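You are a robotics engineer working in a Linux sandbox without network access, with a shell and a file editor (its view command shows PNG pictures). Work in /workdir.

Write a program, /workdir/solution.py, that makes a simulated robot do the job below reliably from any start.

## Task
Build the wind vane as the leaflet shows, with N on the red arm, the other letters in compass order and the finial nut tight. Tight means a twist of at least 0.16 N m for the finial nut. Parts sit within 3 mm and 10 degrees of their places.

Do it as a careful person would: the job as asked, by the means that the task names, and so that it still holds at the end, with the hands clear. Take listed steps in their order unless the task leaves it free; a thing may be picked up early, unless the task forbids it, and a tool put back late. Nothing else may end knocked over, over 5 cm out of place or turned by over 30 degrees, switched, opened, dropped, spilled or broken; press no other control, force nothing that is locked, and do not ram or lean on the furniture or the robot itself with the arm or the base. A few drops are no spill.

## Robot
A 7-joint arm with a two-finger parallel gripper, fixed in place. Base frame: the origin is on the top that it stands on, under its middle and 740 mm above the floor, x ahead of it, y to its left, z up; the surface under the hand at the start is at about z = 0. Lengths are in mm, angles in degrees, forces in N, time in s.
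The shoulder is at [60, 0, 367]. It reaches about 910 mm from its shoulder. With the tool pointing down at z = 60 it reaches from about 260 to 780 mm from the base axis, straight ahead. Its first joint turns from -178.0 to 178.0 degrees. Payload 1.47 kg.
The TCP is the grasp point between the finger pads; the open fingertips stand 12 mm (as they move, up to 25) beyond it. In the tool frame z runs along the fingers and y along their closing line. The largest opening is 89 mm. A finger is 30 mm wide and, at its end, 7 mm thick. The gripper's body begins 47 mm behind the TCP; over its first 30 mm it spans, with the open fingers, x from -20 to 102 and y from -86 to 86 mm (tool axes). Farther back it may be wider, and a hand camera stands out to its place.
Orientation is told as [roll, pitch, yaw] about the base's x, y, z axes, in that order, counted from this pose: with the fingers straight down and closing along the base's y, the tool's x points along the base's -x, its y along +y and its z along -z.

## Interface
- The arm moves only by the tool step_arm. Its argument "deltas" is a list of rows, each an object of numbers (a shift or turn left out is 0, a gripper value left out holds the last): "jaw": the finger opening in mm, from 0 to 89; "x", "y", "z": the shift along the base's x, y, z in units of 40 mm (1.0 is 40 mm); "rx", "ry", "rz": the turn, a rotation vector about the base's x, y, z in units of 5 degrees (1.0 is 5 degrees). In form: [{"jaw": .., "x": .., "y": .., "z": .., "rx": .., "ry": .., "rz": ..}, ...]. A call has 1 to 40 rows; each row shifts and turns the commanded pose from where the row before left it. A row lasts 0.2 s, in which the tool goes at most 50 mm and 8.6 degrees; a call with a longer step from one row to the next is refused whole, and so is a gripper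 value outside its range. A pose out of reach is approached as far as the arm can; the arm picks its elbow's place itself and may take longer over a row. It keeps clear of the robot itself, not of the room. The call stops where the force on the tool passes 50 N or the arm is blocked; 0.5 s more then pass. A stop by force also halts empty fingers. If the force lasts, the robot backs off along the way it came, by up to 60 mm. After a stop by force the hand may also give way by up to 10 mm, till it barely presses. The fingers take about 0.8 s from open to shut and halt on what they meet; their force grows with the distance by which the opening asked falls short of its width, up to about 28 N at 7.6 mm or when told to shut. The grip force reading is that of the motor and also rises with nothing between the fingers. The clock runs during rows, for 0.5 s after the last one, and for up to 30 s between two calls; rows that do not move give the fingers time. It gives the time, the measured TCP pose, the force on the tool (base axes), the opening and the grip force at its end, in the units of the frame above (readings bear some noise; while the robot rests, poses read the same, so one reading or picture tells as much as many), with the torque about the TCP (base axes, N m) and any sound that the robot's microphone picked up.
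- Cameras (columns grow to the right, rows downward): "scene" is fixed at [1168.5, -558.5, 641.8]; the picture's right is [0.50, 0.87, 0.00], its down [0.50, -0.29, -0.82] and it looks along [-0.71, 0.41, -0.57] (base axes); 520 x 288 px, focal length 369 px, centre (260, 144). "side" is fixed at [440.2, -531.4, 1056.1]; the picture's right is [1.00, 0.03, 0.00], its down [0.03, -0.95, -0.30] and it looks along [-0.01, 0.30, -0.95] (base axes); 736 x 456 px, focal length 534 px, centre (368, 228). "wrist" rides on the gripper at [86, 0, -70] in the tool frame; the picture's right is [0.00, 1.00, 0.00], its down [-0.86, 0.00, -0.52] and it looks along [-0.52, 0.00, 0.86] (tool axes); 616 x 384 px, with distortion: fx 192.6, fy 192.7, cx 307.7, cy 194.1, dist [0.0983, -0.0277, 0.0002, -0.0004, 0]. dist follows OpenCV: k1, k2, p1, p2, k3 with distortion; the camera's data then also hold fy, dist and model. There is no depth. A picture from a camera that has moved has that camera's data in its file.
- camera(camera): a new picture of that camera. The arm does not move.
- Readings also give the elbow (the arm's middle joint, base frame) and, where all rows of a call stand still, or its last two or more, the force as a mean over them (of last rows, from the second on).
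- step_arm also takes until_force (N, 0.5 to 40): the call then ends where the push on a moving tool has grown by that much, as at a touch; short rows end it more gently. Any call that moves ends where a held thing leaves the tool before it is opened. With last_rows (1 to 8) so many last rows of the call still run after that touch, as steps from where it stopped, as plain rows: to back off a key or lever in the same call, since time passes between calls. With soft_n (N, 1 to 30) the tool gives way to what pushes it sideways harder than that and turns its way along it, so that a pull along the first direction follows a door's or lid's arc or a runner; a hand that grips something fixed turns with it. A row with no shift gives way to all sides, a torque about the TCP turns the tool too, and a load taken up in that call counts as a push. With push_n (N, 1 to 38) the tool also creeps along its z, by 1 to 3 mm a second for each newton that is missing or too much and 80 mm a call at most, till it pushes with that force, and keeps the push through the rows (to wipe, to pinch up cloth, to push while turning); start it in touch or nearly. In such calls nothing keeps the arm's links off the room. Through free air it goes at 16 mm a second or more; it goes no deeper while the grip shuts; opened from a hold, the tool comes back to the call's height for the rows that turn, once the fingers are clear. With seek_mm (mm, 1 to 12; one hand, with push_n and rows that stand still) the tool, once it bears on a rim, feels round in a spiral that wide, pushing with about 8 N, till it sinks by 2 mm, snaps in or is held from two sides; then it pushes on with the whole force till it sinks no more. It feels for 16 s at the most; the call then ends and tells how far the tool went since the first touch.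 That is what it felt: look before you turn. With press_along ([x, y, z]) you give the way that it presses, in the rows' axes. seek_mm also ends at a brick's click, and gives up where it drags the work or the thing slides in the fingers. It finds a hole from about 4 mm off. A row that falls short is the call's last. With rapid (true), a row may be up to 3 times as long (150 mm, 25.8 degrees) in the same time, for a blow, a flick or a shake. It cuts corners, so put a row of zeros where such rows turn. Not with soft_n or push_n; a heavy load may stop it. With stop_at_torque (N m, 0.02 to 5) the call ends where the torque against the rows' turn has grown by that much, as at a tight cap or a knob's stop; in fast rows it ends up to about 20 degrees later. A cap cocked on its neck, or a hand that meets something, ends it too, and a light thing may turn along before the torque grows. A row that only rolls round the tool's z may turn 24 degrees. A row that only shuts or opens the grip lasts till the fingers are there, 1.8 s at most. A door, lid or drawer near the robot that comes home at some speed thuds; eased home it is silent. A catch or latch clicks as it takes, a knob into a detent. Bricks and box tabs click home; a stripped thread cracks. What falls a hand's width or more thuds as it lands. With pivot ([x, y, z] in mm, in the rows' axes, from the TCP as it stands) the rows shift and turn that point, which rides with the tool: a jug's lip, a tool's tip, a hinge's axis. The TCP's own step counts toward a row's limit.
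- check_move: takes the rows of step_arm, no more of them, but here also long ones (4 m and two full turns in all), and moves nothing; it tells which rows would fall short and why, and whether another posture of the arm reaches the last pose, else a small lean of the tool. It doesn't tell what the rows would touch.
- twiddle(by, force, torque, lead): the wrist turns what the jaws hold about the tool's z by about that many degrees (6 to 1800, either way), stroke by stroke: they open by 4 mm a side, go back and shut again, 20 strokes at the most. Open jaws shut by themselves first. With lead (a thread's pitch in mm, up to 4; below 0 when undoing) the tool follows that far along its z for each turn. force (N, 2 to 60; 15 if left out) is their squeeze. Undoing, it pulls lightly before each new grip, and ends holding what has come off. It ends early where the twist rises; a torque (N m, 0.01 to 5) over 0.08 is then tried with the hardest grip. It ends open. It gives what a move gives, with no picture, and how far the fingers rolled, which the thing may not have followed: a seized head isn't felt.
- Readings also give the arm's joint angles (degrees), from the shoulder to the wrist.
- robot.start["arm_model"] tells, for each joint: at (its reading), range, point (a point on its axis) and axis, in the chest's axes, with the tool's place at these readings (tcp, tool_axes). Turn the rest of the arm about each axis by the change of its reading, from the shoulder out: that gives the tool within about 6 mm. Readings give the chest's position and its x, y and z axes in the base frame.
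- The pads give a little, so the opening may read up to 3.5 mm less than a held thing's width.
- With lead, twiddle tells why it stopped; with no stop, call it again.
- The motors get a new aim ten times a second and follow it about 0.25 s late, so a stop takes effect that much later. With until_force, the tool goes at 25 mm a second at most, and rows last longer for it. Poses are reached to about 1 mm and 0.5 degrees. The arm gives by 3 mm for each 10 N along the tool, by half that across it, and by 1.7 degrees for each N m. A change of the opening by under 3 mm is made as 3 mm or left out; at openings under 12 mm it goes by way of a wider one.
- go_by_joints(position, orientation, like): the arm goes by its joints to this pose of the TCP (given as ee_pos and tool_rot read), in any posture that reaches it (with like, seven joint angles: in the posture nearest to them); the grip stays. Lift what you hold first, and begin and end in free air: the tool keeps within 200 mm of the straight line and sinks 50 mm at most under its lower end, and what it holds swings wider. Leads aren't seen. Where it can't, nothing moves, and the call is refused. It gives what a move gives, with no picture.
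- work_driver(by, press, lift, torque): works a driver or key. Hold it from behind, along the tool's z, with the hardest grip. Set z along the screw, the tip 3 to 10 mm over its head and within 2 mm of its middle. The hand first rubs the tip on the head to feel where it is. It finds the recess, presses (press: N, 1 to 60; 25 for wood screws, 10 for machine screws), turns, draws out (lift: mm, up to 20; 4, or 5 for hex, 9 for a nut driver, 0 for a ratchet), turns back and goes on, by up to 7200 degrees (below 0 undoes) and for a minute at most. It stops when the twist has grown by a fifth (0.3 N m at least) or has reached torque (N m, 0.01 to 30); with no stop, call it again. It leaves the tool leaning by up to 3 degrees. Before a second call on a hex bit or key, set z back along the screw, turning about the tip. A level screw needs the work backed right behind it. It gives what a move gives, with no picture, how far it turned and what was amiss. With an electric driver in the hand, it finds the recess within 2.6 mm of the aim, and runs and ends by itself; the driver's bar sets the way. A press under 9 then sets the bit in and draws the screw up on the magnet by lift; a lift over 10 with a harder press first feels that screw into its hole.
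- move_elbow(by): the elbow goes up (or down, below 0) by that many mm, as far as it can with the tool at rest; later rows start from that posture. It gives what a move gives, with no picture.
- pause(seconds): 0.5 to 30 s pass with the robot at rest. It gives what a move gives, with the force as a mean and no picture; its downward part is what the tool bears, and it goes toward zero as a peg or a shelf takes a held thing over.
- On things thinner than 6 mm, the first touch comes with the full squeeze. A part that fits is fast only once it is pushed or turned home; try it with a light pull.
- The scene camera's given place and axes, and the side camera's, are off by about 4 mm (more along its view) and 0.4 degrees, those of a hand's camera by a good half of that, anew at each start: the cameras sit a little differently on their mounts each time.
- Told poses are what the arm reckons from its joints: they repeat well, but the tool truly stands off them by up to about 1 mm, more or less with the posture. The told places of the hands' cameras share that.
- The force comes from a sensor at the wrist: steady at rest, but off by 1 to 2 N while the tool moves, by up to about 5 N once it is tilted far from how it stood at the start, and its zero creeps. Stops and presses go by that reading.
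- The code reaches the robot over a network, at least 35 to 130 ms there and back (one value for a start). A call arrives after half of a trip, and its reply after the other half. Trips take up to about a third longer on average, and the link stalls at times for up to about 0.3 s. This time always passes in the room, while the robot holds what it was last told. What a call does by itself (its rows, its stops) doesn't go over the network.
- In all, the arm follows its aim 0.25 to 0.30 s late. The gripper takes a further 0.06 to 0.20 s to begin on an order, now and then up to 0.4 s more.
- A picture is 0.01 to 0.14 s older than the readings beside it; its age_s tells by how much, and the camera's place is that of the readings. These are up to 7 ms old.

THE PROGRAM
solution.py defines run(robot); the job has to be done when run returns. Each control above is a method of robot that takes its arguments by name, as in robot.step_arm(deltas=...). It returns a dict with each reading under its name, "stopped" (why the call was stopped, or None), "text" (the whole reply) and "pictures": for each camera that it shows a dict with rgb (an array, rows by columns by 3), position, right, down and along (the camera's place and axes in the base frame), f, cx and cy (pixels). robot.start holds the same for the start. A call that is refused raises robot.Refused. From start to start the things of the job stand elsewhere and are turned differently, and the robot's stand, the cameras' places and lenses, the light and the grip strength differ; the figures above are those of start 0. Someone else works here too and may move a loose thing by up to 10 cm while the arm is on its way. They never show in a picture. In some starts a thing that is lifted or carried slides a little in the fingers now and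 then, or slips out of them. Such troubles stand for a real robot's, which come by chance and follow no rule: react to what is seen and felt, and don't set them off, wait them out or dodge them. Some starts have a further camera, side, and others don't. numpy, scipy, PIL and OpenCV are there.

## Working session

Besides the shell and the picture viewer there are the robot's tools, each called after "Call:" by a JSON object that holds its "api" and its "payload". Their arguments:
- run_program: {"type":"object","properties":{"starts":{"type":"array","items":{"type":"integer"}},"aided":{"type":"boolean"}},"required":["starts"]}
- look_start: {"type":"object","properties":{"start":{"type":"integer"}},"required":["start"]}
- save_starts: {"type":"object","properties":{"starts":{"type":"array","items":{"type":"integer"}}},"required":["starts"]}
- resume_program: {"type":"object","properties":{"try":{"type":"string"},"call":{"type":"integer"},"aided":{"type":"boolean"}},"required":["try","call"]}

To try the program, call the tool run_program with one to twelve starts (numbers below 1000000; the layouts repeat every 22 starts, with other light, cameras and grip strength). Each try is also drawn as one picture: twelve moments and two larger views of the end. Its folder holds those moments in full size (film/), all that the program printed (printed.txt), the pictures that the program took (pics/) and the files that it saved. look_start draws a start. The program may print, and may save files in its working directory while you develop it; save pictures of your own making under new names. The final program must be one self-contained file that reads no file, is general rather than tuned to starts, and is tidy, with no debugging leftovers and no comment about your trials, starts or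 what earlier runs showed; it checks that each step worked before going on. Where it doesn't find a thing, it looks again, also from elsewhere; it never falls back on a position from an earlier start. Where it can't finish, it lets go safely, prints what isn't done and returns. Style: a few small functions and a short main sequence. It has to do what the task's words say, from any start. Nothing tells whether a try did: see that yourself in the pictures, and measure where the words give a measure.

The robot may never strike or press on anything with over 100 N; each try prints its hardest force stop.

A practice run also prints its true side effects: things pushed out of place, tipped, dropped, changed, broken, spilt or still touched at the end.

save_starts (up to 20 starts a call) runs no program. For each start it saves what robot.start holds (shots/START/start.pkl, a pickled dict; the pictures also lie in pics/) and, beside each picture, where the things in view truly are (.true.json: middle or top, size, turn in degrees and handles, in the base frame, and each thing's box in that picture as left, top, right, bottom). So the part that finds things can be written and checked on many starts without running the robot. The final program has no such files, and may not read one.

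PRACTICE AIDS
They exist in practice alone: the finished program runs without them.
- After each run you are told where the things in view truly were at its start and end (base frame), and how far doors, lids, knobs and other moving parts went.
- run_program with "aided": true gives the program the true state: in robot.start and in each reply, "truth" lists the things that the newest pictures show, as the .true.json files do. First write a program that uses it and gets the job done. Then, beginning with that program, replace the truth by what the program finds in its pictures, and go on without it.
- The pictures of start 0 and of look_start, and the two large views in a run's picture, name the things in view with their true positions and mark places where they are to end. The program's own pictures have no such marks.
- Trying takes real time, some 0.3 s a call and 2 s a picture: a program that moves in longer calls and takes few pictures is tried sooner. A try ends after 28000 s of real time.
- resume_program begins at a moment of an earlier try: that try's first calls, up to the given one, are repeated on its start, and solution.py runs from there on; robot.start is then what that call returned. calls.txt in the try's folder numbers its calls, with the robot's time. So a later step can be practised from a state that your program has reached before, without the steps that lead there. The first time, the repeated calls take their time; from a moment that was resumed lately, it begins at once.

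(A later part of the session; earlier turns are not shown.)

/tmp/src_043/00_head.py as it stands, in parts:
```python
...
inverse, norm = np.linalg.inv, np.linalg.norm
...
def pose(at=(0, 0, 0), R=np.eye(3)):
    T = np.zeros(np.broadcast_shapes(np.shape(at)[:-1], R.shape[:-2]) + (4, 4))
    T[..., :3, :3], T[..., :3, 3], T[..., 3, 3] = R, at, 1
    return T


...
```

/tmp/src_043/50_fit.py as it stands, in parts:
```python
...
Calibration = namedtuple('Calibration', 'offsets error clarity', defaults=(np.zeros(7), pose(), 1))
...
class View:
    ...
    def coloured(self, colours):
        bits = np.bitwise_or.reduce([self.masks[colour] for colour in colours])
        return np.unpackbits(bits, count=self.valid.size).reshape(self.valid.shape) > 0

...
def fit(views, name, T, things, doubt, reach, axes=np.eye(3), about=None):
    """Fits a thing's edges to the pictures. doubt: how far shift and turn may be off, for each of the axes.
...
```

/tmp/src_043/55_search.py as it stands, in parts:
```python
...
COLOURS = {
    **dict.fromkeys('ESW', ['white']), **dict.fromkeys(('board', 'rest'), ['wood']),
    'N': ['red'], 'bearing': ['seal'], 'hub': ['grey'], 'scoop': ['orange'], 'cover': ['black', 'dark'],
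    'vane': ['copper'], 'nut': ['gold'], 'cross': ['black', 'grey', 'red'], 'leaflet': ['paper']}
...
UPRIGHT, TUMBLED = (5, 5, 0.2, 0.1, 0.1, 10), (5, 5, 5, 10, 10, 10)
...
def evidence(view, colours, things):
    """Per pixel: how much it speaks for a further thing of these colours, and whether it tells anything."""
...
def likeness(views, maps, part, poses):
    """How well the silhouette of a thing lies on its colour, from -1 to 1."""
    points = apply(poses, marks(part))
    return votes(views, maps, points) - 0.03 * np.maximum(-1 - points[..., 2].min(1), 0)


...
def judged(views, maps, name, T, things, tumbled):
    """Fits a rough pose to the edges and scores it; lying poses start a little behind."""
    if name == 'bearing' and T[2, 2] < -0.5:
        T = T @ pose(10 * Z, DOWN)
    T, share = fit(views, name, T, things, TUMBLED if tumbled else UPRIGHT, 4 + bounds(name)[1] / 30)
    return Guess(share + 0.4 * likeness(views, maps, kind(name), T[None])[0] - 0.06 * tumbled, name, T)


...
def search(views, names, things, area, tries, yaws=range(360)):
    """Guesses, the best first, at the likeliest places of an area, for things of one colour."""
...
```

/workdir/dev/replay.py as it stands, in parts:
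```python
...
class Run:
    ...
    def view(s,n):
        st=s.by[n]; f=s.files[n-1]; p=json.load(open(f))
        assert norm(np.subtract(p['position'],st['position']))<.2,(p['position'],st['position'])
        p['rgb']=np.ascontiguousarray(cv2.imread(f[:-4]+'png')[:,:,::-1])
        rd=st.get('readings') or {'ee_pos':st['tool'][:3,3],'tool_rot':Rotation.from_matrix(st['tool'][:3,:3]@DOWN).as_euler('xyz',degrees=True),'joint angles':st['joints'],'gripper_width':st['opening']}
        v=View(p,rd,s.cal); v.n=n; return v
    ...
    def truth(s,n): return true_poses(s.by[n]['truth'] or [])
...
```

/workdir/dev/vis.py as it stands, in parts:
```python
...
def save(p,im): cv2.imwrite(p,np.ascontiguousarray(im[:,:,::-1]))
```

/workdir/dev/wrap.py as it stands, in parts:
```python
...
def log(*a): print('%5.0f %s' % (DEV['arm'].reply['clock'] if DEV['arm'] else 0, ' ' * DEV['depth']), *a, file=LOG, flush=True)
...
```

View /workdir/runs/044_start165/film.png

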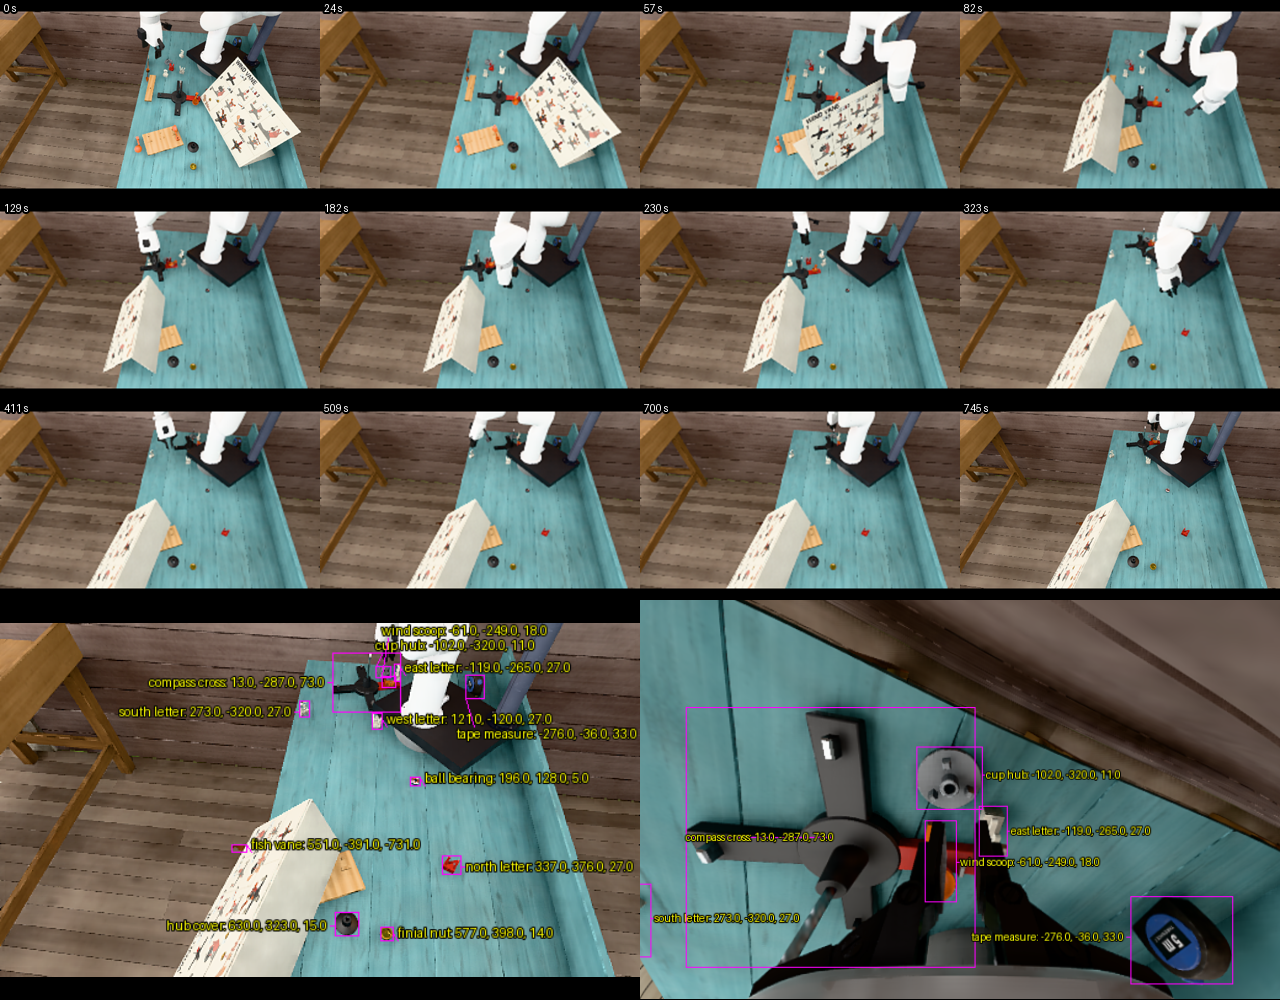

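```bash
cd /workdir; cat src/55_search.py; cat dev/replay.py
```

```text
# ---------------------------------------------------------------- finding things by colour and shape

Guess = namedtuple('Guess', 'score name pose')

# Limits of hue (degrees), strength, lightness and redness (logs of ratios).
ANY = (-999, 999)
TINTS = {
    'teal': ((135, 225), (0.32, 9), (-1.2, 9), ANY),
    'red': ((-15, 32), (0.5, 9), ANY, ANY),
    'orange': ((28, 76), ANY, (-9, 0.3), (0.48, 9)),
    'copper': ((28, 86), (0.25, 9), (-9, 0.3), (0.12, 9)),
    'gold': ((70, 105), (0.5, 9), ANY, (-9, 0.48)),
    'wood': ((42, 95), (0.2, 1.5), (-1.2, 9), (-9, 0.48)),
    'white': (ANY, (0, 0.25), (-0.55, 9), ANY),
    'paper': (ANY, (0, 0.25), (0.1, 9), ANY),
    'grey': (ANY, (0, 0.3), (-1.6, 0.4), ANY),
    'black': (ANY, (0, 0.5), (-9, -0.5), (-0.42, 9)),
    'dark': (ANY, (0, 0.7), (-9, -1.2), ANY),
    'seal': ((-25, 42), (0.13, 1.3), (-1.1, 0.6), ANY)}
COLOURS = {
    **dict.fromkeys('ESW', ['white']), **dict.fromkeys(('board', 'rest'), ['wood']),
    'N': ['red'], 'bearing': ['seal'], 'hub': ['grey'], 'scoop': ['orange'], 'cover': ['black', 'dark'],
    'vane': ['copper'], 'nut': ['gold'], 'cross': ['black', 'grey', 'red'], 'leaflet': ['paper']}
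# Turns that leave a thing's silhouette much the same.
TWINS = {**dict.fromkeys(('N', 'E', 'S', 'board', 'rest'), yawed([180])), 'hub': yawed(range(15, 120, 15)),
         'scoop': pose(7 * Z, turn_matrix(np.outer(range(45, 360, 45), unit(np.array([52, 0, 12]))))) @ pose(-7 * Z)}
UPRIGHT, TUMBLED = (5, 5, 0.2, 0.1, 0.1, 10), (5, 5, 5, 10, 10, 10)


def best(guesses):
    return max(guesses, key=lambda found: found.score)


def grown(mask):
    return cv2.dilate(np.uint8(mask), np.ones((5, 5))) > 0


def silhouette(view, pieces, T):
    mask = np.zeros_like(view.valid)
    for piece in pieces:
        points = apply(T, np.linspace(piece[:, None], piece, 12).reshape(-1, 3) if len(piece) == 8 else piece)
        points = points[(points - view.camera[:3, 3]) @ view.camera[:3, 2] > 10]
        if len(points):
            cv2.fillConvexPoly(mask, cv2.convexHull(view.project(points).clip(-9999, 9999).astype(np.int32)), 1)
    return grown(mask)


def evidence(view, colours, things):
    """Per pixel: how much it speaks for a further thing of these colours, and whether it tells anything."""
    sought = grown(view.coloured(colours)) & ~view.coloured(['teal'])
    telling = (view.valid > 0) & ~silhouette(view, hand_pieces(view.opening), view.tool)
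    if colours != ['paper']:
        telling &= view.bench | ~sought
    for name, T in things.items():
        if name in ('easel', 'stand'):
            telling &= ~silhouette(view, PIECES[name], T)
        elif kind(name) != 'walls':
            telling &= ~(silhouette(view, PIECES[kind(name)], T) & grown(view.coloured(COLOURS[kind(name)])) & sought)
    return cv2.GaussianBlur(np.float32(np.dstack([np.where(sought, 1, -1) * telling, telling])), (0, 0), 1.2)


def votes(views, maps, points):
    """The mean vote for each row of points; near views count most, and blind ones a little."""
    vote = weight = 0
    for view, image in zip(views, maps):
        nearness = 1 / ((points[:, :1] - view.camera[:3, 3]) ** 2).sum((1, 2))
        ayes, telling = sample(image, view.project(points)).mean(1).T
        vote, weight = vote + nearness * ayes, weight + nearness * (telling + 0.8 / len(views))
    return vote / weight * (1 + 0.8 / len(views))


@cache
def marks(part):
    """Points spread over a thing that show its colour."""
    margin = 0.96 * edges('leaflet')[:, 0] + 0.04 * SHEET.mean(0)
    points = {'bearing': lathe((8.2, 10), sides=70), 'leaflet': margin}.get(part, surface(part))
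    chosen, far = [], np.full(len(points), np.inf)
    for _ in range(70):
        chosen.append(points[far.argmax()])
        far = np.minimum(far, norm(points - chosen[-1], axis=1))
    return np.array(chosen)


def likeness(views, maps, part, poses):
    """How well the silhouette of a thing lies on its colour, from -1 to 1."""
    points = apply(poses, marks(part))
    return votes(views, maps, points) - 0.03 * np.maximum(-1 - points[..., 2].min(1), 0)


@cache
def rests(part):
    """Poses in which a part can lie on the bench."""
    planes, middle = ConvexHull(np.vstack(PIECES[part])).equations, surface(part).mean(0)
    feet = middle - planes[:, :3] * (planes @ (*middle, 1))[:, None]
    stable = planes[(feet @ planes[:, :3].T + planes[:, 3]).max(1) < 0.3]
    turns = [Rotation.align_vectors([-Z], [down])[0].as_matrix() for down in stable[:, :3]]
    lying = pose(-stable[:, 3:] * Z, np.array(turns))
    leaning = pose(9 * Z, spin(0, RANDOM.uniform(0, 360, len(lying)))) @ pose(-7 * Z)
    return np.vstack([lying, leaning]) if part == 'scoop' else lying


def climb(views, maps, part, spots, yaws, tumbled):
    """Tries many poses at some spots and improves the best of them at random."""
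    count, (middle, radius) = 6000 if tumbled else 1500, bounds(part)
    poses = yawed(RANDOM.choice(yaws, count)) @ (RANDOM.choice(rests(part), count) if tumbled else pose())
    shifts = RANDOM.choice(spots, count) - apply(poses, RANDOM.choice(marks(part), (count, 1)))[:, 0]
    shifts[:, 2] = RANDOM.choice([0, 0, 12], count) * (part in SITES)
    poses = shifted(poses, shifts)
    scores = likeness(views, maps, part, poses)
    spread = np.multiply((1, 1, 0.5 * tumbled, tumbled, 0.7 * tumbled, 2), np.repeat((2 + radius / 12, 7), 3))
    for keep, scale in zip(np.geomspace(count / 50, 8, 11).astype(int), np.geomspace(1.3, 0.1, 11)):
        poses, twists = poses[np.argsort(-scores)[:keep]], RANDOM.normal(0, scale, (keep, 20, 6)) * spread
        twists[:, 0], about = 0, apply(poses, middle[None])
        turns = turn_matrix(twists[..., 3:].reshape(-1, 3)).reshape(keep, 20, 3, 3)
        tried = pose(about + twists[..., :3], turns) @ shifted(poses[:, None], -about)
        scores = likeness(views, maps, part, tried.reshape(-1, 4, 4)).reshape(keep, 20)
        poses, scores = tried[np.arange(keep), scores.argmax(1)], scores.max(1)
    kept = []
    for T in poses[np.argsort(-scores)]:
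        if all(np.greater(gap(T, other), (8, 25)).any() for other in kept):
            kept.append(T)
    return kept[:3]


def judged(views, maps, name, T, things, tumbled):
    """Fits a rough pose to the edges and scores it; lying poses start a little behind."""
    if name == 'bearing' and T[2, 2] < -0.5:
        T = T @ pose(10 * Z, DOWN)
    T, share = fit(views, name, T, things, TUMBLED if tumbled else UPRIGHT, 4 + bounds(name)[1] / 30)
    return Guess(share + 0.4 * likeness(views, maps, kind(name), T[None])[0] - 0.06 * tumbled, name, T)


def guess(views, maps, names, things, spots, yaws):
    """Guesses at what lies at some spots: upright at first, then in any pose."""
    guesses = []
    for tumbled in [True] if kind(names[0]) == 'scoop' else [False, True] if kind(names[0]) in SITES else [False]:
        if max([found.score for found in guesses], default=0) < 0.8:
            for name in names:
                poses = climb(views, maps, kind(name), spots, yaws, tumbled)
                poses += [poses[0] @ turn for turn in TWINS.get(kind(name), ())]
                guesses += [judged(views, maps, name, T, things, tumbled) for T in poses]
    return guesses


def clearest(views, maps, spot):
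    """The four views that show a spot best, and their maps."""
    def blur(view, image):
        telling = sample(image, view.project(spot[None, None]))[0, 0, 1] + 0.3 * view.sees(spot[None], {})[0]
        return norm(view.camera[:3, 3] - spot) / (telling + 0.01)

    return zip(*sorted(zip(views, maps), key=lambda pair: blur(*pair))[:4])


def search(views, names, things, area, tries, yaws=range(360)):
    """Guesses, the best first, at the likeliest places of an area, for things of one colour."""
    maps = [evidence(view, COLOURS[kind(names[0])], things) for view in views]
    layers = [[votes(views, maps, row[:, None] + height * Z) for row in area] for height in (8, 20)]
    hot = np.max(layers, 0).clip(0, 1) ** 2 * (norm(area, axis=2) < FARTHEST)
    radius, guesses = bounds(names[0])[1], []
    for _ in range(tries):
        heat = cv2.GaussianBlur(hot, (0, 0), radius / 4 / norm(area[0, 1] - area[0, 0]))
        seed = area.reshape(-1, 3)[heat.argmax()]
        spots = area[(hot > 0.1) & (norm(area - seed, axis=2) < radius)]
        if not len(spots):
            break
        guesses += guess(*clearest(views, maps, seed), names, things, spots, yaws)
        hot[norm(area - seed, axis=2) < 0.7 * radius] = 0
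    return sorted(guesses, key=lambda found: -found.score)


def patch(T, xs, ys, spacing=4):
    """A grid of points on the bench."""
    x, y = np.meshgrid(np.arange(*xs, spacing), np.arange(*ys, spacing))
    return apply(T, np.dstack([x, y, 0 * x])) * (1, 1, 0)


LOOKALIKES = [[['board'], ['rest']], [['N'], ['vane'], ['nut'], ['scoop 1', 'scoop 2', 'scoop 3']],
              [['E', 'S', 'W'], ['hub'], ['cover']], [['bearing']]]


def discover(views, wanted, things, area, spare=1, least=0.45):
    """Searches an area for some things, those of strong colours first; returns the poses of those found."""
    found = {}
    for group in LOOKALIKES:
        guesses, known = [], {**things, **found}
        group = [[name for name in names if name in wanted] for names in group]
        for names in filter(None, group):
            guesses += search(views, sorted(set(map(kind, names))), known, area, sum(map(len, group)) + spare)
        for score, part, T in sorted(guesses, key=lambda candidate: -candidate.score):
            names = [name for name in wanted if kind(name) == part and name not in found]
            if names and score > least and not any(overlap(part, T, *other) for other in found.items()):
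                found[names[0]] = T
    return found


def overlap(name, T, other, U):
    """Whether two things would take up the same room."""
    points = apply(inverse(U) @ T, surface(name))
    inside = [(points @ planes[:, :3].T + planes[:, 3]).max(1) < 1 for planes in faces(kind(other))]
    return np.any(inside, 0).mean() > (0.25 if kind(other) not in SITES else 0.08)
exec(open('/workdir/dev/data.py').read())
import os
class Run:
    def __init__(s,name):
        s.dir=f'/workdir/runs/{name}'; s.states=pickle.load(open(s.dir+'/states.pkl','rb'))
        for x in s.states:
            if 'leaflet' in x['things']: x['things']['easel']=x['things'].pop('leaflet')
        s.by={x['n']:x for x in s.states if x['n']}
        s.files=sorted(glob.glob(s.dir+'/pics/*_wrist.json'),key=lambda f:int(os.path.basename(f).split('_')[0]))[1:]
        s.cal=Calibration(*s.states[-1]['cal']) if 'cal' in s.states[-1] else Calibration(error=s.states[-1]['error'])
    def view(s,n):
        st=s.by[n]; f=s.files[n-1]; p=json.load(open(f))
        assert norm(np.subtract(p['position'],st['position']))<.2,(p['position'],st['position'])
        p['rgb']=np.ascontiguousarray(cv2.imread(f[:-4]+'png')[:,:,::-1])
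        rd=st.get('readings') or {'ee_pos':st['tool'][:3,3],'tool_rot':Rotation.from_matrix(st['tool'][:3,:3]@DOWN).as_euler('xyz',degrees=True),'joint angles':st['joints'],'gripper_width':st['opening']}
        v=View(p,rd,s.cal); v.n=n; return v
    def recal(s):
        first=[x for x in s.states if not x['n']][0]; N=max(x['n'] for x in s.states if x['n'] and x['clock']<=first['clock'])
        s.cal=Calibration()
        T,s.cal=calibrate([s.view(n) for n in range(1,N+1)],'cross',s.by[N]['things']['cross'],s.by[N]['things']); return N,T
    def truth(s,n): return true_poses(s.by[n]['truth'] or [])
    def full(s,n,names=None,scale=.7):
        v=s.view(n); im=np.uint8(255*(v.rgb/255)**.75); th=s.by[n]['things']
        for k,T in th.items():
            if names and k in names:
                for p in v.project(apply(T,v.outline(k,T,th)[:,0])): cv2.circle(im,tuple((p*16).astype(int).tolist()),10,(255,0,255),-1,cv2.LINE_AA,4)
        return cv2.resize(im,None,fx=scale,fy=scale,interpolation=cv2.INTER_AREA)
    def at(s,clock): return [x for x in s.states if not x['n'] and x['clock']<=clock+1][-1]
```

```bash
cd /workdir; cat > /tmp/v165.py <<'EOF'
exec(open('/workdir/dev/replay.py').read())
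R=Run('044_start165'); R.cal=Calibration()
V=[R.view(n) for n in range(1,6)]
th=R.truth(1); T=th['cross']; things={'stand':pose()}
rows=[]
for v in V[:4]:
    m=evidence(v,COLOURS['cross'],things)
    im=np.uint8(255*(v.rgb/255)**.75)
    e=np.uint8(np.dstack([np.clip(m[...,0],0,1),m[...,1]*0.4,np.clip(-m[...,0],0,1)*.6])*255)
    rows.append(cv2.resize(np.hstack([im,e]),None,fx=.55,fy=.55,interpolation=cv2.INTER_AREA))
save('/tmp/a.png',np.vstack(rows))
maps=[evidence(v,COLOURS['cross'],things) for v in V]
print('true', judged(V[:3],maps[:3],'cross',T,things,False).score, fit(V[:3],'cross',T,things,UPRIGHT,8)[1], likeness(V[:3],maps[:3],'cross',T[None]))
EOF
OMP_NUM_THREADS=1 python /tmp/v165.py; grep -h -m3 "search cross" runs/04*/log.txt | awk '{print $5}' | sort | uniq -c; grep -h "CAL" runs/0[34]*/log.txt | awk '{print $NF}' | sort | uniq -c | head -20
```

```text
      3 0.51
      1 0.55
      1 0.58
      2 0.59
      3 0.60
      1 0.61
      1 0.62
      1 0.63
      1 0.64
      2 0.65
      3 0.66
      1 0.68
      1 0.69
      4 0.70
      2 0.71
      1 0.72
      2 0.73
      3 0.74
      2 0.75
      1 0.76
      2 0.77
      4 0.78
      3 0.79
      1 0.80
      2 0.81
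      4 0.82
      2 0.83
      6 0.84
      1 0.85
      1 0.86
      1 0.87
      2 0.89
      1 0.90
      3 0.91
      1 0.17
      1 0.74
      2 0.76
      1 0.78
      3 0.79
      1 0.81
      1 0.82
      4 0.84
      2 0.85
      3 0.86
      1 0.87
      3 0.88
      3 0.89
      2 0.90
      7 0.91
      5 0.92
      2 0.93
      7 0.94
      5 0.95
      5 0.96Traceback (most recent call last):
  File "/tmp/v165.py", line 4, in <module>
    th=R.truth(1); T=th['cross']; things={'stand':pose()}
                     ~~^^^^^^^^^
KeyError: 'cross'
```

View /tmp/a.png

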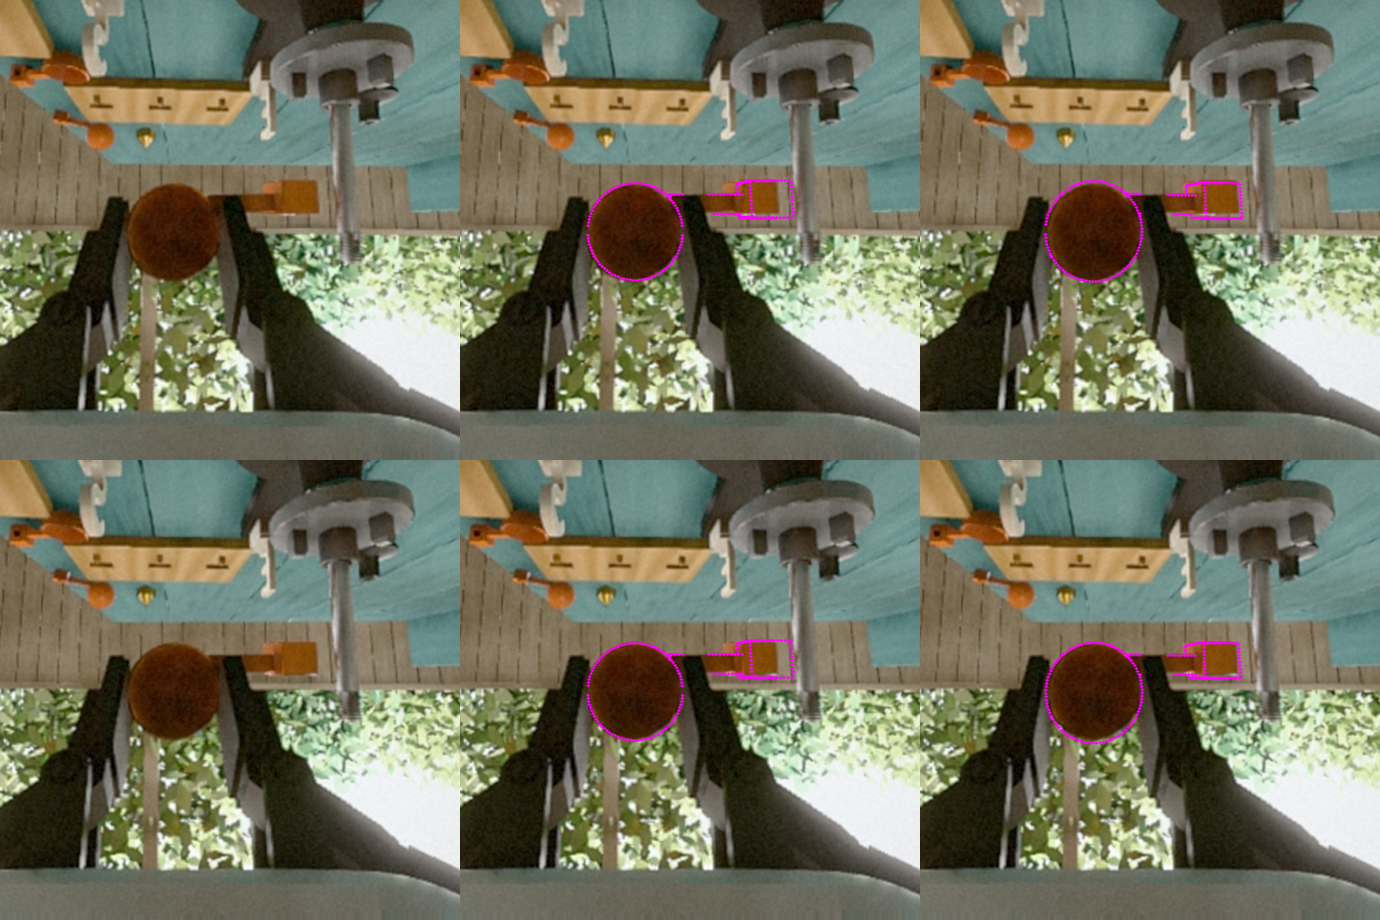

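```bash
cd /workdir; sed -i "s/th=R.truth(1); T=th\['cross'\]/T=next(R.truth(n)['cross'] for n in range(1,9) if 'cross' in R.truth(n))/; s#/tmp/a.png#/tmp/c165.png#" /tmp/v165.py; OMP_NUM_THREADS=1 python /tmp/v165.py
```

```text
true 0.8721230435707021 0.5896756488138917 [0.66]
```

View /tmp/c165.png

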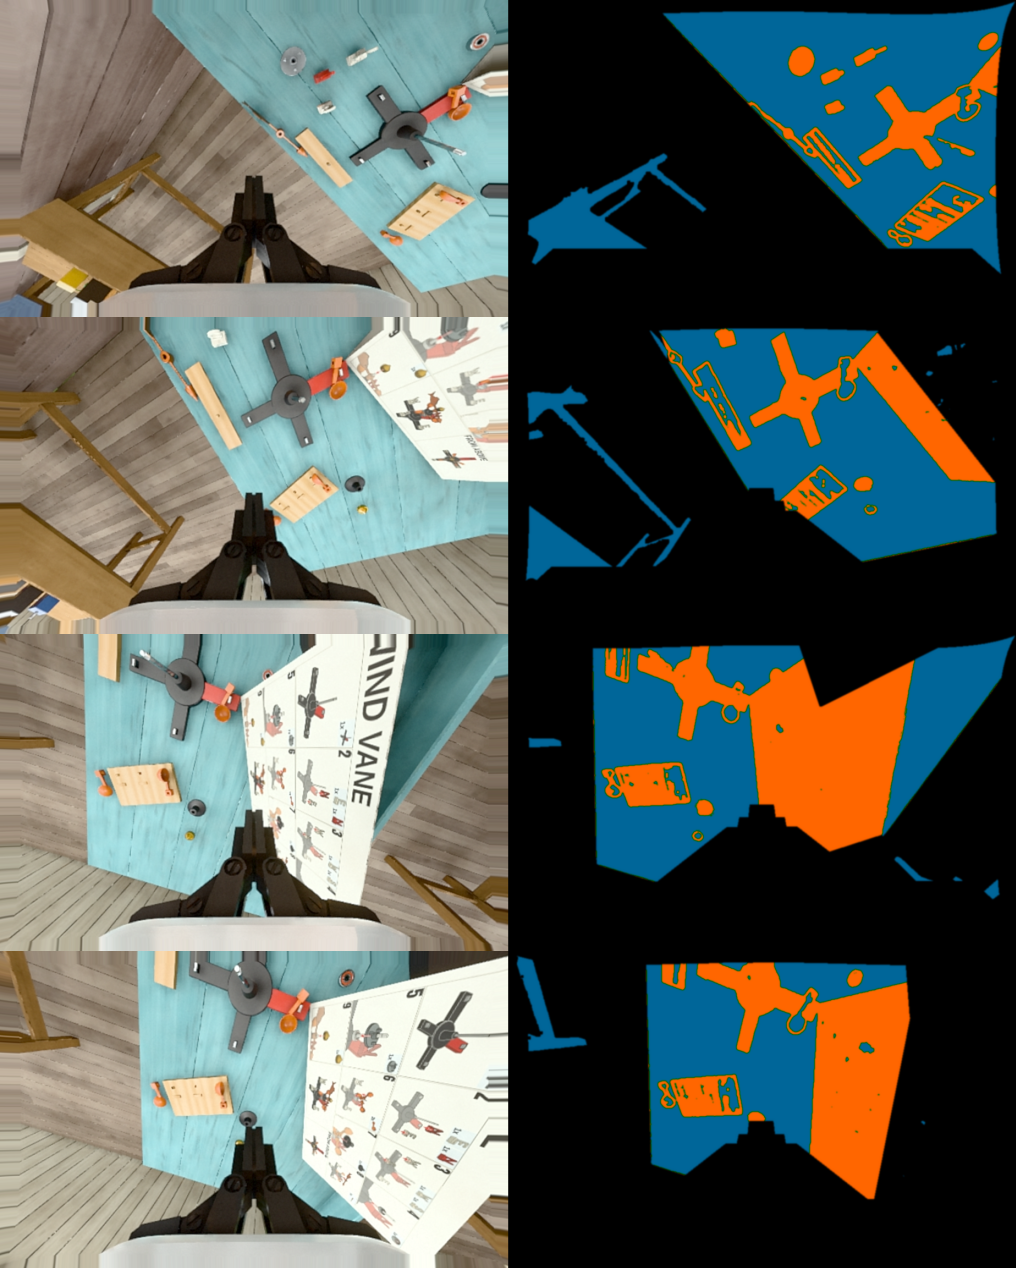

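```bash
cd /workdir; cat > /tmp/st.py <<'EOF'
exec(open('/workdir/dev/replay.py').read())
import re
for d in sorted(glob.glob('/workdir/runs/04[0-4]_*')):
    name=os.path.basename(d); L=open(d+'/log.txt').read().split('\n')
    s=[re.search(r'cross ([\d.-]+) err\[([^\]]*)\]',l).groups() for l in L[:14] if 'search cross' in l]
    lf=next(l for l in L if 'fit leaflet' in l); cl=next(l for l in L if 'CAL' in l).split()[-1]
    R=Run(name); R.cal=Calibration(); out=[]
    for n in (2,):
        v=R.view(n); t=v.coloured(['teal'])&(v.valid>0); p=v.coloured(['paper'])&(v.valid>0)
        out.append((np.median(v.rgb[t],0).astype(int), ))
    print(name[4:],*[f'{a}({norm(np.array(b.split(),float)):.0f})' for a,b in s],'clar',cl,'leaf',lf.split('share ')[1][:4],lf.split('err')[1],out[0][0])
EOF
OMP_NUM_THREADS=1 python /tmp/st.py
```

```text
start104 0.91(2) clar 1.03 leaf 0.65 [-0.2 -0.3  1.8][ 0.  0. -0.] [ 85 124 117]
start105 0.82(1) clar 0.84 leaf 0.74 [-0.8  0.5  1.5][ 1.  0. -1.] [ 71 103  98]
start106 0.58(3) 0.62(3) clar 0.87 leaf 0.65 [-4.9  2.2 -0.7][-0. -1. -0.] [ 93 139 138]
start107 0.65(3) clar 0.86 leaf 0.69 [ 0.6 -2.2 -0.6][-0. -0.  1.] [ 78 117 114]
start108 0.84(3) clar 0.91 leaf 0.78 [-0.3 -1.4  1.9][-0. -0.  0.] [61 95 95]
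start109 0.79(2) clar 0.95 leaf 0.71 [0.3 0.1 2.3][ 0. -0. -0.] [ 84 126 125]
start110 0.90(1) clar 0.97 leaf 0.61 [0.2 0.5 1.7][-0. -0. -0.] [ 86 124 118]
start111 0.73(2) clar 0.89 leaf 0.80 [-0.   0.2  3. ][-0. -0.  0.] [ 81 119 120]
start112 0.80(2) clar 1.01 leaf 0.61 [-0.5 -0.2 -0.8][-0. -0.  1.] [ 88 129 118]
start113 0.75(1) clar 0.98 leaf 0.63 [-0.7 -3.8 -0.3][-0. -0. -0.] [ 77 121 126]
start114 0.85(1) clar 1.05 leaf 0.63 [ 1.2  0.3 -0.1][ 0. -1.  1.] [ 96 138 126]
start121 0.87(1) clar 0.99 leaf 0.74 [-0.   0.7  3.1][0. 0. 1.] [ 78 112 102]
start115 0.78(4) clar 0.89 leaf 0.65 [-0.9  0.1  1.4][ 0.  0. -0.] [ 85 146 153]
start116 0.82(5) clar 1.02 leaf 0.73 [ 0.7 -1.3  3.4][-0. -0. -0.] [ 92 135 135]
start117 0.69(2) clar 0.91 leaf 0.71 [-1.4 -0.1  0.9][ 1.  0. -0.] [66 97 92]
start118 0.78(1) clar 0.92 leaf 0.71 [0.7 0.1 2.2][0. 0. 0.] [ 93 141 138]
start119 0.60(4) 0.60(4) 0.60(4) clar 0.85 leaf 0.75 [-0.8 -0.4  2.1][-0. -0.  0.] [ 63 100 100]
start120 0.81(1) clar 0.96 leaf 0.75 [-0.5  0.1  2.7][ 0.  0. -0.] [ 66 115 115]
start122 0.66(2) clar 0.88 leaf 0.82 [ 0.1 -0.9  3. ][-0.  0.  0.] [ 80 116 112]
start123 0.72(2) clar 0.85 leaf 0.75 [ 0.2 -1.7  1.2][ 1. -0. -0.] [ 76 111 100]
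start124 0.71(2) clar 0.98 leaf 0.69 [ 2.  -1.3 -1.5][-0. -0.  1.] [63 99 98]
start125 0.74(2) clar 0.94 leaf 0.72 [ 0.5 -0.9  0.1][-0. -0. -0.] [54 85 83]
start126 0.70(2) clar 0.97 leaf 0.68 [-0.1 -0.8  1.3][ 0.  0. -0.] [ 98 153 152]
start127 0.91(4) clar 1.02 leaf 0.61 [0.6 6.1 0. ][-0. -0. -0.] [109 162 158]
start128 0.74(5) clar 0.88 leaf 0.72 [0.4 1.7 1.4][0. 0. 0.] [ 89 142 148]
start129 0.70(3) clar 0.86 leaf 0.72 [ 0.1 -1.7  2.3][ 0. -0.  0.] [ 83 126 120]
start130 0.79(6) clar 0.91 leaf 0.74 [ 0.3 -1.5  1.5][-0. -0.  0.] [53 88 79]
start131 0.84(2) clar 0.95 leaf 0.72 [-0.2  0.4  0.7][ 0. -0. -0.] [ 80 119 117]
start132 0.65(6) clar 1.01 leaf 0.64 [-2.7  2.8 -1.3][ 0.  0. -0.] [ 79 119 119]
start133 0.89(4) clar 1.05 leaf 0.59 [1.5 0.4 1.9][-0. -0.  0.] [ 89 136 139]
start134 0.77(3) clar 1.01 leaf 0.63 [-0.6  0.6  2. ][-0.  0.  0.] [ 77 116 107]
start135 0.74(2) clar 0.94 leaf 0.71 [-0.3  0.2 -0.1][-0.  0.  0.] [ 66 100  98]
start136 0.61(0) 0.63(2) clar 0.94 leaf 0.62 [ 0.4 -2.3 -0.5][-0. -0.  0.] [ 73 106  97]
start141 0.81(1) clar 0.96 leaf 0.68 [0.8 0.1 1.9][-0. -0.  0.] [ 78 116 115]
start143 0.73(2) clar 0.84 leaf 0.78 [ 0.6 -0.3  0.9][0. 0. 0.] [ 59 105 104]
start146 0.70(3) clar 0.91 leaf 0.77 [ 0.6 -0.6  1.1][-0. -0.  1.] [ 66 105  98]
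start150 0.91(2) clar 1.06 leaf 0.60 [-0.4  0.7  1.9][ 0. -0.  0.] [ 86 126 121]
start151 0.84(1) clar 1.08 leaf 0.59 [ 0.  -4.5 -0.4][ 0.  1. -1.] [ 89 131 128]
start152 0.75(3) clar 0.90 leaf 0.75 [ 1.2 -0.4  2.3][-0. -0.  1.] [ 60 100  93]
start153 0.82(2) clar 1.06 leaf 0.62 [0.5 0.5 2.1][ 1. -0. -0.] [108 155 155]
start154 0.89(4) clar 1.07 leaf 0.30 [ 2.6 14.4 -1.5][ 0. -0.  3.] [ 91 164 182]
start155 0.84(3) clar 0.99 leaf 0.70 [-0.9 -0.2  0.7][-0. -0.  0.] [ 80 115 112]
start156 0.78(2) clar 0.93 leaf 0.64 [-3.1 -0.6 -0.9][ 0.  1. -0.] [ 82 122 110]
start157 0.55(2) 0.59(2) 0.59(2) clar 0.76 leaf 0.78 [ 0.6 -3.3  0.6][-0. -0. -0.] [ 50  99 110]
start158 0.78(1) clar 1.02 leaf 0.66 [0.4 1.1 0.6][ 0. -0.  1.] [101 148 142]
start159 0.84(0) clar 0.94 leaf 0.62 [-1.3  2.4 -0.5][0. 1. 0.] [ 83 122 115]
start160 0.77(3) clar 0.88 leaf 0.71 [2.  0.1 1.6][0. 0. 0.] [ 59 106 109]
start161 0.83(2) clar 1.00 leaf 0.63 [-0.3 -0.3  3. ][ 0. -0. -0.] [113 174 182]
start159 0.86(1) clar 0.94 leaf 0.54 [-1.5  1.8  0.3][-0. -0. -0.] [ 84 123 116]
start162 0.84(2) clar 1.00 leaf 0.61 [0.7 0.3 2.2][0. 0. 0.] [ 87 127 125]
start163 0.70(2) clar 0.96 leaf 0.66 [-2.3 -3.7 -0.5][ 0.  0. -1.] [ 72 116 120]
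start164 0.83(3) clar 0.95 leaf 0.77 [-1.3  1.4  0.3][ 0. -0. -0.] [ 78 135 139]
start165 0.51(222) 0.51(269) 0.51(305) clar 0.17 leaf 0.76 [-386.5  599.2   86. ][ 0. -0. 77.] [123 185 187]
start166 0.64(4) clar 0.91 leaf 0.82 [-0.6 -0.3  3.3][ 0. -0.  0.] [ 71 107 104]
start167 0.82(2) clar 0.97 leaf 0.71 [-0.1 -1.3  2.9][ 0.  0. -0.] [60 99 98]
start168 0.66(5) clar 0.99 leaf 0.62 [ 0.7 -3.5 -1.3][-0. -0.  1.] [ 88 131 132]
start169 0.71(3) clar 0.84 leaf 0.80 [ 1.1 -1.6  1. ][-0. -0.  0.] [ 75 125 124]
start170 0.66(4) clar 0.95 leaf 0.68 [ 0.  -0.3  1.8][ 0.  0. -0.] [ 59 100  98]
start171 0.76(4) clar 1.03 leaf 0.58 [ 0.9  7.9 -0.8][-0. -0. -0.] [ 94 139 137]
start172 0.68(4) clar 1.02 leaf 0.72 [-1.4  0.8  1.5][0. 0. 0.] [ 83 131 131]
```

Call:
{"api": "save_starts", "payload": {"starts": [1000,1001,1002,1003,1004,1005,1006,1007,1008,1009,1010,1011,1012,1013,1014,1015,1016,1017,1018,1019]}}

```text
shots/1000: start.pkl, pics/000_scene.true.json, pics/000_wrist.true.json, pics/000_side.true.json
shots/1001: start.pkl, pics/000_scene.true.json, pics/000_wrist.true.json, pics/000_side.true.json
shots/1002: start.pkl, pics/000_scene.true.json, pics/000_wrist.true.json, pics/000_side.true.json
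shots/1003: start.pkl, pics/000_scene.true.json, pics/000_wrist.true.json, pics/000_side.true.json
shots/1004: start.pkl, pics/000_scene.true.json, pics/000_wrist.true.json, pics/000_side.true.json
shots/1005: start.pkl, pics/000_scene.true.json, pics/000_wrist.true.json, pics/000_side.true.json
shots/1006: start.pkl, pics/000_scene.true.json, pics/000_wrist.true.json, pics/000_side.true.json
shots/1007: start.pkl, pics/000_scene.true.json, pics/000_wrist.true.json, pics/000_side.true.json
shots/1008: start.pkl, pics/000_scene.true.json, pics/000_wrist.true.json, pics/000_side.true.json
shots/1009: start.pkl, pics/000_scene.true.json, pics/000_wrist.true.json, pics/000_side.true.json
shots/1010: start.pkl, pics/000_scene.true.json, pics/000_wrist.true.json, pics/000_side.true.json
shots/1011: start.pkl, pics/000_scene.true.json, pics/000_wrist.true.json, pics/000_side.true.json
shots/1012: start.pkl, pics/000_scene.true.json, pics/000_wrist.true.json, pics/000_side.true.json
shots/1013: start.pkl, pics/000_scene.true.json, pics/000_wrist.true.json, pics/000_side.true.json
shots/1014: start.pkl, pics/000_scene.true.json, pics/000_wrist.true.json, pics/000_side.true.json
shots/1015: start.pkl, pics/000_scene.true.json, pics/000_wrist.true.json, pics/000_side.true.json
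shots/1016: start.pkl, pics/000_scene.true.json, pics/000_wrist.true.json, pics/000_side.true.json
shots/1017: start.pkl, pics/000_scene.true.json, pics/000_wrist.true.json, pics/000_side.true.json
shots/1018: start.pkl, pics/000_scene.true.json, pics/000_wrist.true.json, pics/000_side.true.json
start 1019: the simulator could not run this start; take another
```

```bash
cd /workdir; ls shots | wc -l; ls shots/1000 shots/1000/pics; du -sh shots runs; df -h . | tail -1; ls dev
```

```text
43
shots/1000:
pics
start.pkl

shots/1000/pics:
000_scene.json
000_scene.png
000_scene.true.json
000_side.json
000_side.png
000_side.true.json
000_wrist.json
000_wrist.png
000_wrist.true.json
136M	shots
3.6G	runs
/dev/vda        252G  5.2G   76G   7% /
an1.py
base.py
brief.sh
build.sh
c1.py
carries.py
colours.pkl
data.py
disc.py
drops.py
e1.py
flip.py
heights.py
hops.py
inhand.pkl
inhand.py
inhand2.py
inhand_make.py
inserts.py
kin.py
layouts.py
leaf.py
lefts.py
lib.py
m.png
m2.png
moved.pkl
moved.py
offline.py
ovl.py
p1.py
p2.py
pcommon.py
plot.py
present.py
refused.py
replay.py
routes.py
routes0.pkl
routes1.pkl
routes_make.py
see.sh
shape.py
sheet.py
skew.py
slips.py
smoke.py
sub.py
track.py
truth.py
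truthpose.py
tumble.py
tumbled.py
twid.py
v_inhand.py
vis.py
wrap.py
```

Call:
{"api": "save_starts", "payload": {"starts": [1020,1021,1022,1023,1024,1025,1026,1027,1028,1029,1030,1031,1032,1033,1034,1035,1036,1037,1038,1039]}}

```text
shots/1020: start.pkl, pics/000_scene.true.json, pics/000_wrist.true.json, pics/000_side.true.json
shots/1021: start.pkl, pics/000_scene.true.json, pics/000_wrist.true.json, pics/000_side.true.json
shots/1022: start.pkl, pics/000_scene.true.json, pics/000_wrist.true.json, pics/000_side.true.json
shots/1023: start.pkl, pics/000_scene.true.json, pics/000_wrist.true.json, pics/000_side.true.json
shots/1024: start.pkl, pics/000_scene.true.json, pics/000_wrist.true.json, pics/000_side.true.json
shots/1025: start.pkl, pics/000_scene.true.json, pics/000_wrist.true.json, pics/000_side.true.json
shots/1026: start.pkl, pics/000_scene.true.json, pics/000_wrist.true.json, pics/000_side.true.json
shots/1027: start.pkl, pics/000_scene.true.json, pics/000_wrist.true.json, pics/000_side.true.json
shots/1028: start.pkl, pics/000_scene.true.json, pics/000_wrist.true.json, pics/000_side.true.json
shots/1029: start.pkl, pics/000_scene.true.json, pics/000_wrist.true.json, pics/000_side.true.json
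shots/1030: start.pkl, pics/000_scene.true.json, pics/000_wrist.true.json, pics/000_side.true.json
shots/1031: start.pkl, pics/000_scene.true.json, pics/000_wrist.true.json, pics/000_side.true.json
shots/1032: start.pkl, pics/000_scene.true.json, pics/000_wrist.true.json, pics/000_side.true.json
shots/1033: start.pkl, pics/000_scene.true.json, pics/000_wrist.true.json, pics/000_side.true.json
shots/1034: start.pkl, pics/000_scene.true.json, pics/000_wrist.true.json, pics/000_side.true.json
shots/1035: start.pkl, pics/000_scene.true.json, pics/000_wrist.true.json, pics/000_side.true.json
shots/1036: start.pkl, pics/000_scene.true.json, pics/000_wrist.true.json, pics/000_side.true.json
shots/1037: start.pkl, pics/000_scene.true.json, pics/000_wrist.true.json, pics/000_side.true.json
shots/1038: start.pkl, pics/000_scene.true.json, pics/000_wrist.true.json, pics/000_side.true.json
shots/1039: start.pkl, pics/000_scene.true.json, pics/000_wrist.true.json, pics/000_side.true.json
```

Call:
{"api": "save_starts", "payload": {"starts": [1040,1041,1042,1043,1044,1045,1046,1047,1048,1049,1050,1051,1052,1053,1054,1055,1056,1057,1058,1059]}}

```text
shots/1040: start.pkl, pics/000_scene.true.json, pics/000_wrist.true.json, pics/000_side.true.json
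shots/1041: start.pkl, pics/000_scene.true.json, pics/000_wrist.true.json, pics/000_side.true.json
shots/1042: start.pkl, pics/000_scene.true.json, pics/000_wrist.true.json, pics/000_side.true.json
shots/1043: start.pkl, pics/000_scene.true.json, pics/000_wrist.true.json, pics/000_side.true.json
shots/1044: start.pkl, pics/000_scene.true.json, pics/000_wrist.true.json, pics/000_side.true.json
shots/1045: start.pkl, pics/000_scene.true.json, pics/000_wrist.true.json, pics/000_side.true.json
shots/1046: start.pkl, pics/000_scene.true.json, pics/000_wrist.true.json, pics/000_side.true.json
shots/1047: start.pkl, pics/000_scene.true.json, pics/000_wrist.true.json, pics/000_side.true.json
shots/1048: start.pkl, pics/000_scene.true.json, pics/000_wrist.true.json, pics/000_side.true.json
shots/1049: start.pkl, pics/000_scene.true.json, pics/000_wrist.true.json, pics/000_side.true.json
shots/1050: start.pkl, pics/000_scene.true.json, pics/000_wrist.true.json, pics/000_side.true.json
shots/1051: start.pkl, pics/000_scene.true.json, pics/000_wrist.true.json, pics/000_side.true.json
shots/1052: start.pkl, pics/000_scene.true.json, pics/000_wrist.true.json, pics/000_side.true.json
shots/1053: start.pkl, pics/000_scene.true.json, pics/000_wrist.true.json, pics/000_side.true.json
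shots/1054: start.pkl, pics/000_scene.true.json, pics/000_wrist.true.json, pics/000_side.true.json
shots/1055: start.pkl, pics/000_scene.true.json, pics/000_wrist.true.json, pics/000_side.true.json
shots/1056: start.pkl, pics/000_scene.true.json, pics/000_wrist.true.json, pics/000_side.true.json
shots/1057: start.pkl, pics/000_scene.true.json, pics/000_wrist.true.json, pics/000_side.true.json
shots/1058: start.pkl, pics/000_scene.true.json, pics/000_wrist.true.json, pics/000_side.true.json
shots/1059: start.pkl, pics/000_scene.true.json, pics/000_wrist.true.json, pics/000_side.true.json
```

Call:
{"api": "save_starts", "payload": {"starts": [1060,1061,1062,1063,1064,1065,1066,1067,1068,1069,1070,1071,1072,1073,1074,1075,1076,1077,1078,1079]}}

```text
shots/1060: start.pkl, pics/000_scene.true.json, pics/000_wrist.true.json, pics/000_side.true.json
shots/1061: start.pkl, pics/000_scene.true.json, pics/000_wrist.true.json, pics/000_side.true.json
shots/1062: start.pkl, pics/000_scene.true.json, pics/000_wrist.true.json, pics/000_side.true.json
shots/1063: start.pkl, pics/000_scene.true.json, pics/000_wrist.true.json, pics/000_side.true.json
shots/1064: start.pkl, pics/000_scene.true.json, pics/000_wrist.true.json, pics/000_side.true.json
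shots/1065: start.pkl, pics/000_scene.true.json, pics/000_wrist.true.json, pics/000_side.true.json
shots/1066: start.pkl, pics/000_scene.true.json, pics/000_wrist.true.json, pics/000_side.true.json
shots/1067: start.pkl, pics/000_scene.true.json, pics/000_wrist.true.json, pics/000_side.true.json
shots/1068: start.pkl, pics/000_scene.true.json, pics/000_wrist.true.json, pics/000_side.true.json
shots/1069: start.pkl, pics/000_scene.true.json, pics/000_wrist.true.json, pics/000_side.true.json
shots/1070: start.pkl, pics/000_scene.true.json, pics/000_wrist.true.json, pics/000_side.true.json
shots/1071: start.pkl, pics/000_scene.true.json, pics/000_wrist.true.json, pics/000_side.true.json
shots/1072: start.pkl, pics/000_scene.true.json, pics/000_wrist.true.json, pics/000_side.true.json
shots/1073: start.pkl, pics/000_scene.true.json, pics/000_wrist.true.json, pics/000_side.true.json
shots/1074: start.pkl, pics/000_scene.true.json, pics/000_wrist.true.json, pics/000_side.true.json
shots/1075: start.pkl, pics/000_scene.true.json, pics/000_wrist.true.json, pics/000_side.true.json
shots/1076: start.pkl, pics/000_scene.true.json, pics/000_wrist.true.json, pics/000_side.true.json
shots/1077: start.pkl, pics/000_scene.true.json, pics/000_wrist.true.json, pics/000_side.true.json
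shots/1078: start.pkl, pics/000_scene.true.json, pics/000_wrist.true.json, pics/000_side.true.json
shots/1079: start.pkl, pics/000_scene.true.json, pics/000_wrist.true.json, pics/000_side.true.json
```

Call:
{"api": "save_starts", "payload": {"starts": [1080,1081,1082,1083,1084,1085,1086,1087,1088,1089,1090,1091,1092,1093,1094,1095,1096,1097,1098,1099]}}

```text
shots/1080: start.pkl, pics/000_scene.true.json, pics/000_wrist.true.json, pics/000_side.true.json
shots/1081: start.pkl, pics/000_scene.true.json, pics/000_wrist.true.json, pics/000_side.true.json
shots/1082: start.pkl, pics/000_scene.true.json, pics/000_wrist.true.json, pics/000_side.true.json
shots/1083: start.pkl, pics/000_scene.true.json, pics/000_wrist.true.json, pics/000_side.true.json
shots/1084: start.pkl, pics/000_scene.true.json, pics/000_wrist.true.json, pics/000_side.true.json
shots/1085: start.pkl, pics/000_scene.true.json, pics/000_wrist.true.json, pics/000_side.true.json
shots/1086: start.pkl, pics/000_scene.true.json, pics/000_wrist.true.json, pics/000_side.true.json
shots/1087: start.pkl, pics/000_scene.true.json, pics/000_wrist.true.json, pics/000_side.true.json
shots/1088: start.pkl, pics/000_scene.true.json, pics/000_wrist.true.json, pics/000_side.true.json
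shots/1089: start.pkl, pics/000_scene.true.json, pics/000_wrist.true.json, pics/000_side.true.json
shots/1090: start.pkl, pics/000_scene.true.json, pics/000_wrist.true.json, pics/000_side.true.json
shots/1091: start.pkl, pics/000_scene.true.json, pics/000_wrist.true.json, pics/000_side.true.json
shots/1092: start.pkl, pics/000_scene.true.json, pics/000_wrist.true.json, pics/000_side.true.json
shots/1093: start.pkl, pics/000_scene.true.json, pics/000_wrist.true.json, pics/000_side.true.json
shots/1094: start.pkl, pics/000_scene.true.json, pics/000_wrist.true.json, pics/000_side.true.json
shots/1095: start.pkl, pics/000_scene.true.json, pics/000_wrist.true.json, pics/000_side.true.json
shots/1096: start.pkl, pics/000_scene.true.json, pics/000_wrist.true.json, pics/000_side.true.json
shots/1097: start.pkl, pics/000_scene.true.json, pics/000_wrist.true.json, pics/000_side.true.json
shots/1098: start.pkl, pics/000_scene.true.json, pics/000_wrist.true.json, pics/000_side.true.json
shots/1099: start.pkl, pics/000_scene.true.json, pics/000_wrist.true.json, pics/000_side.true.json
```

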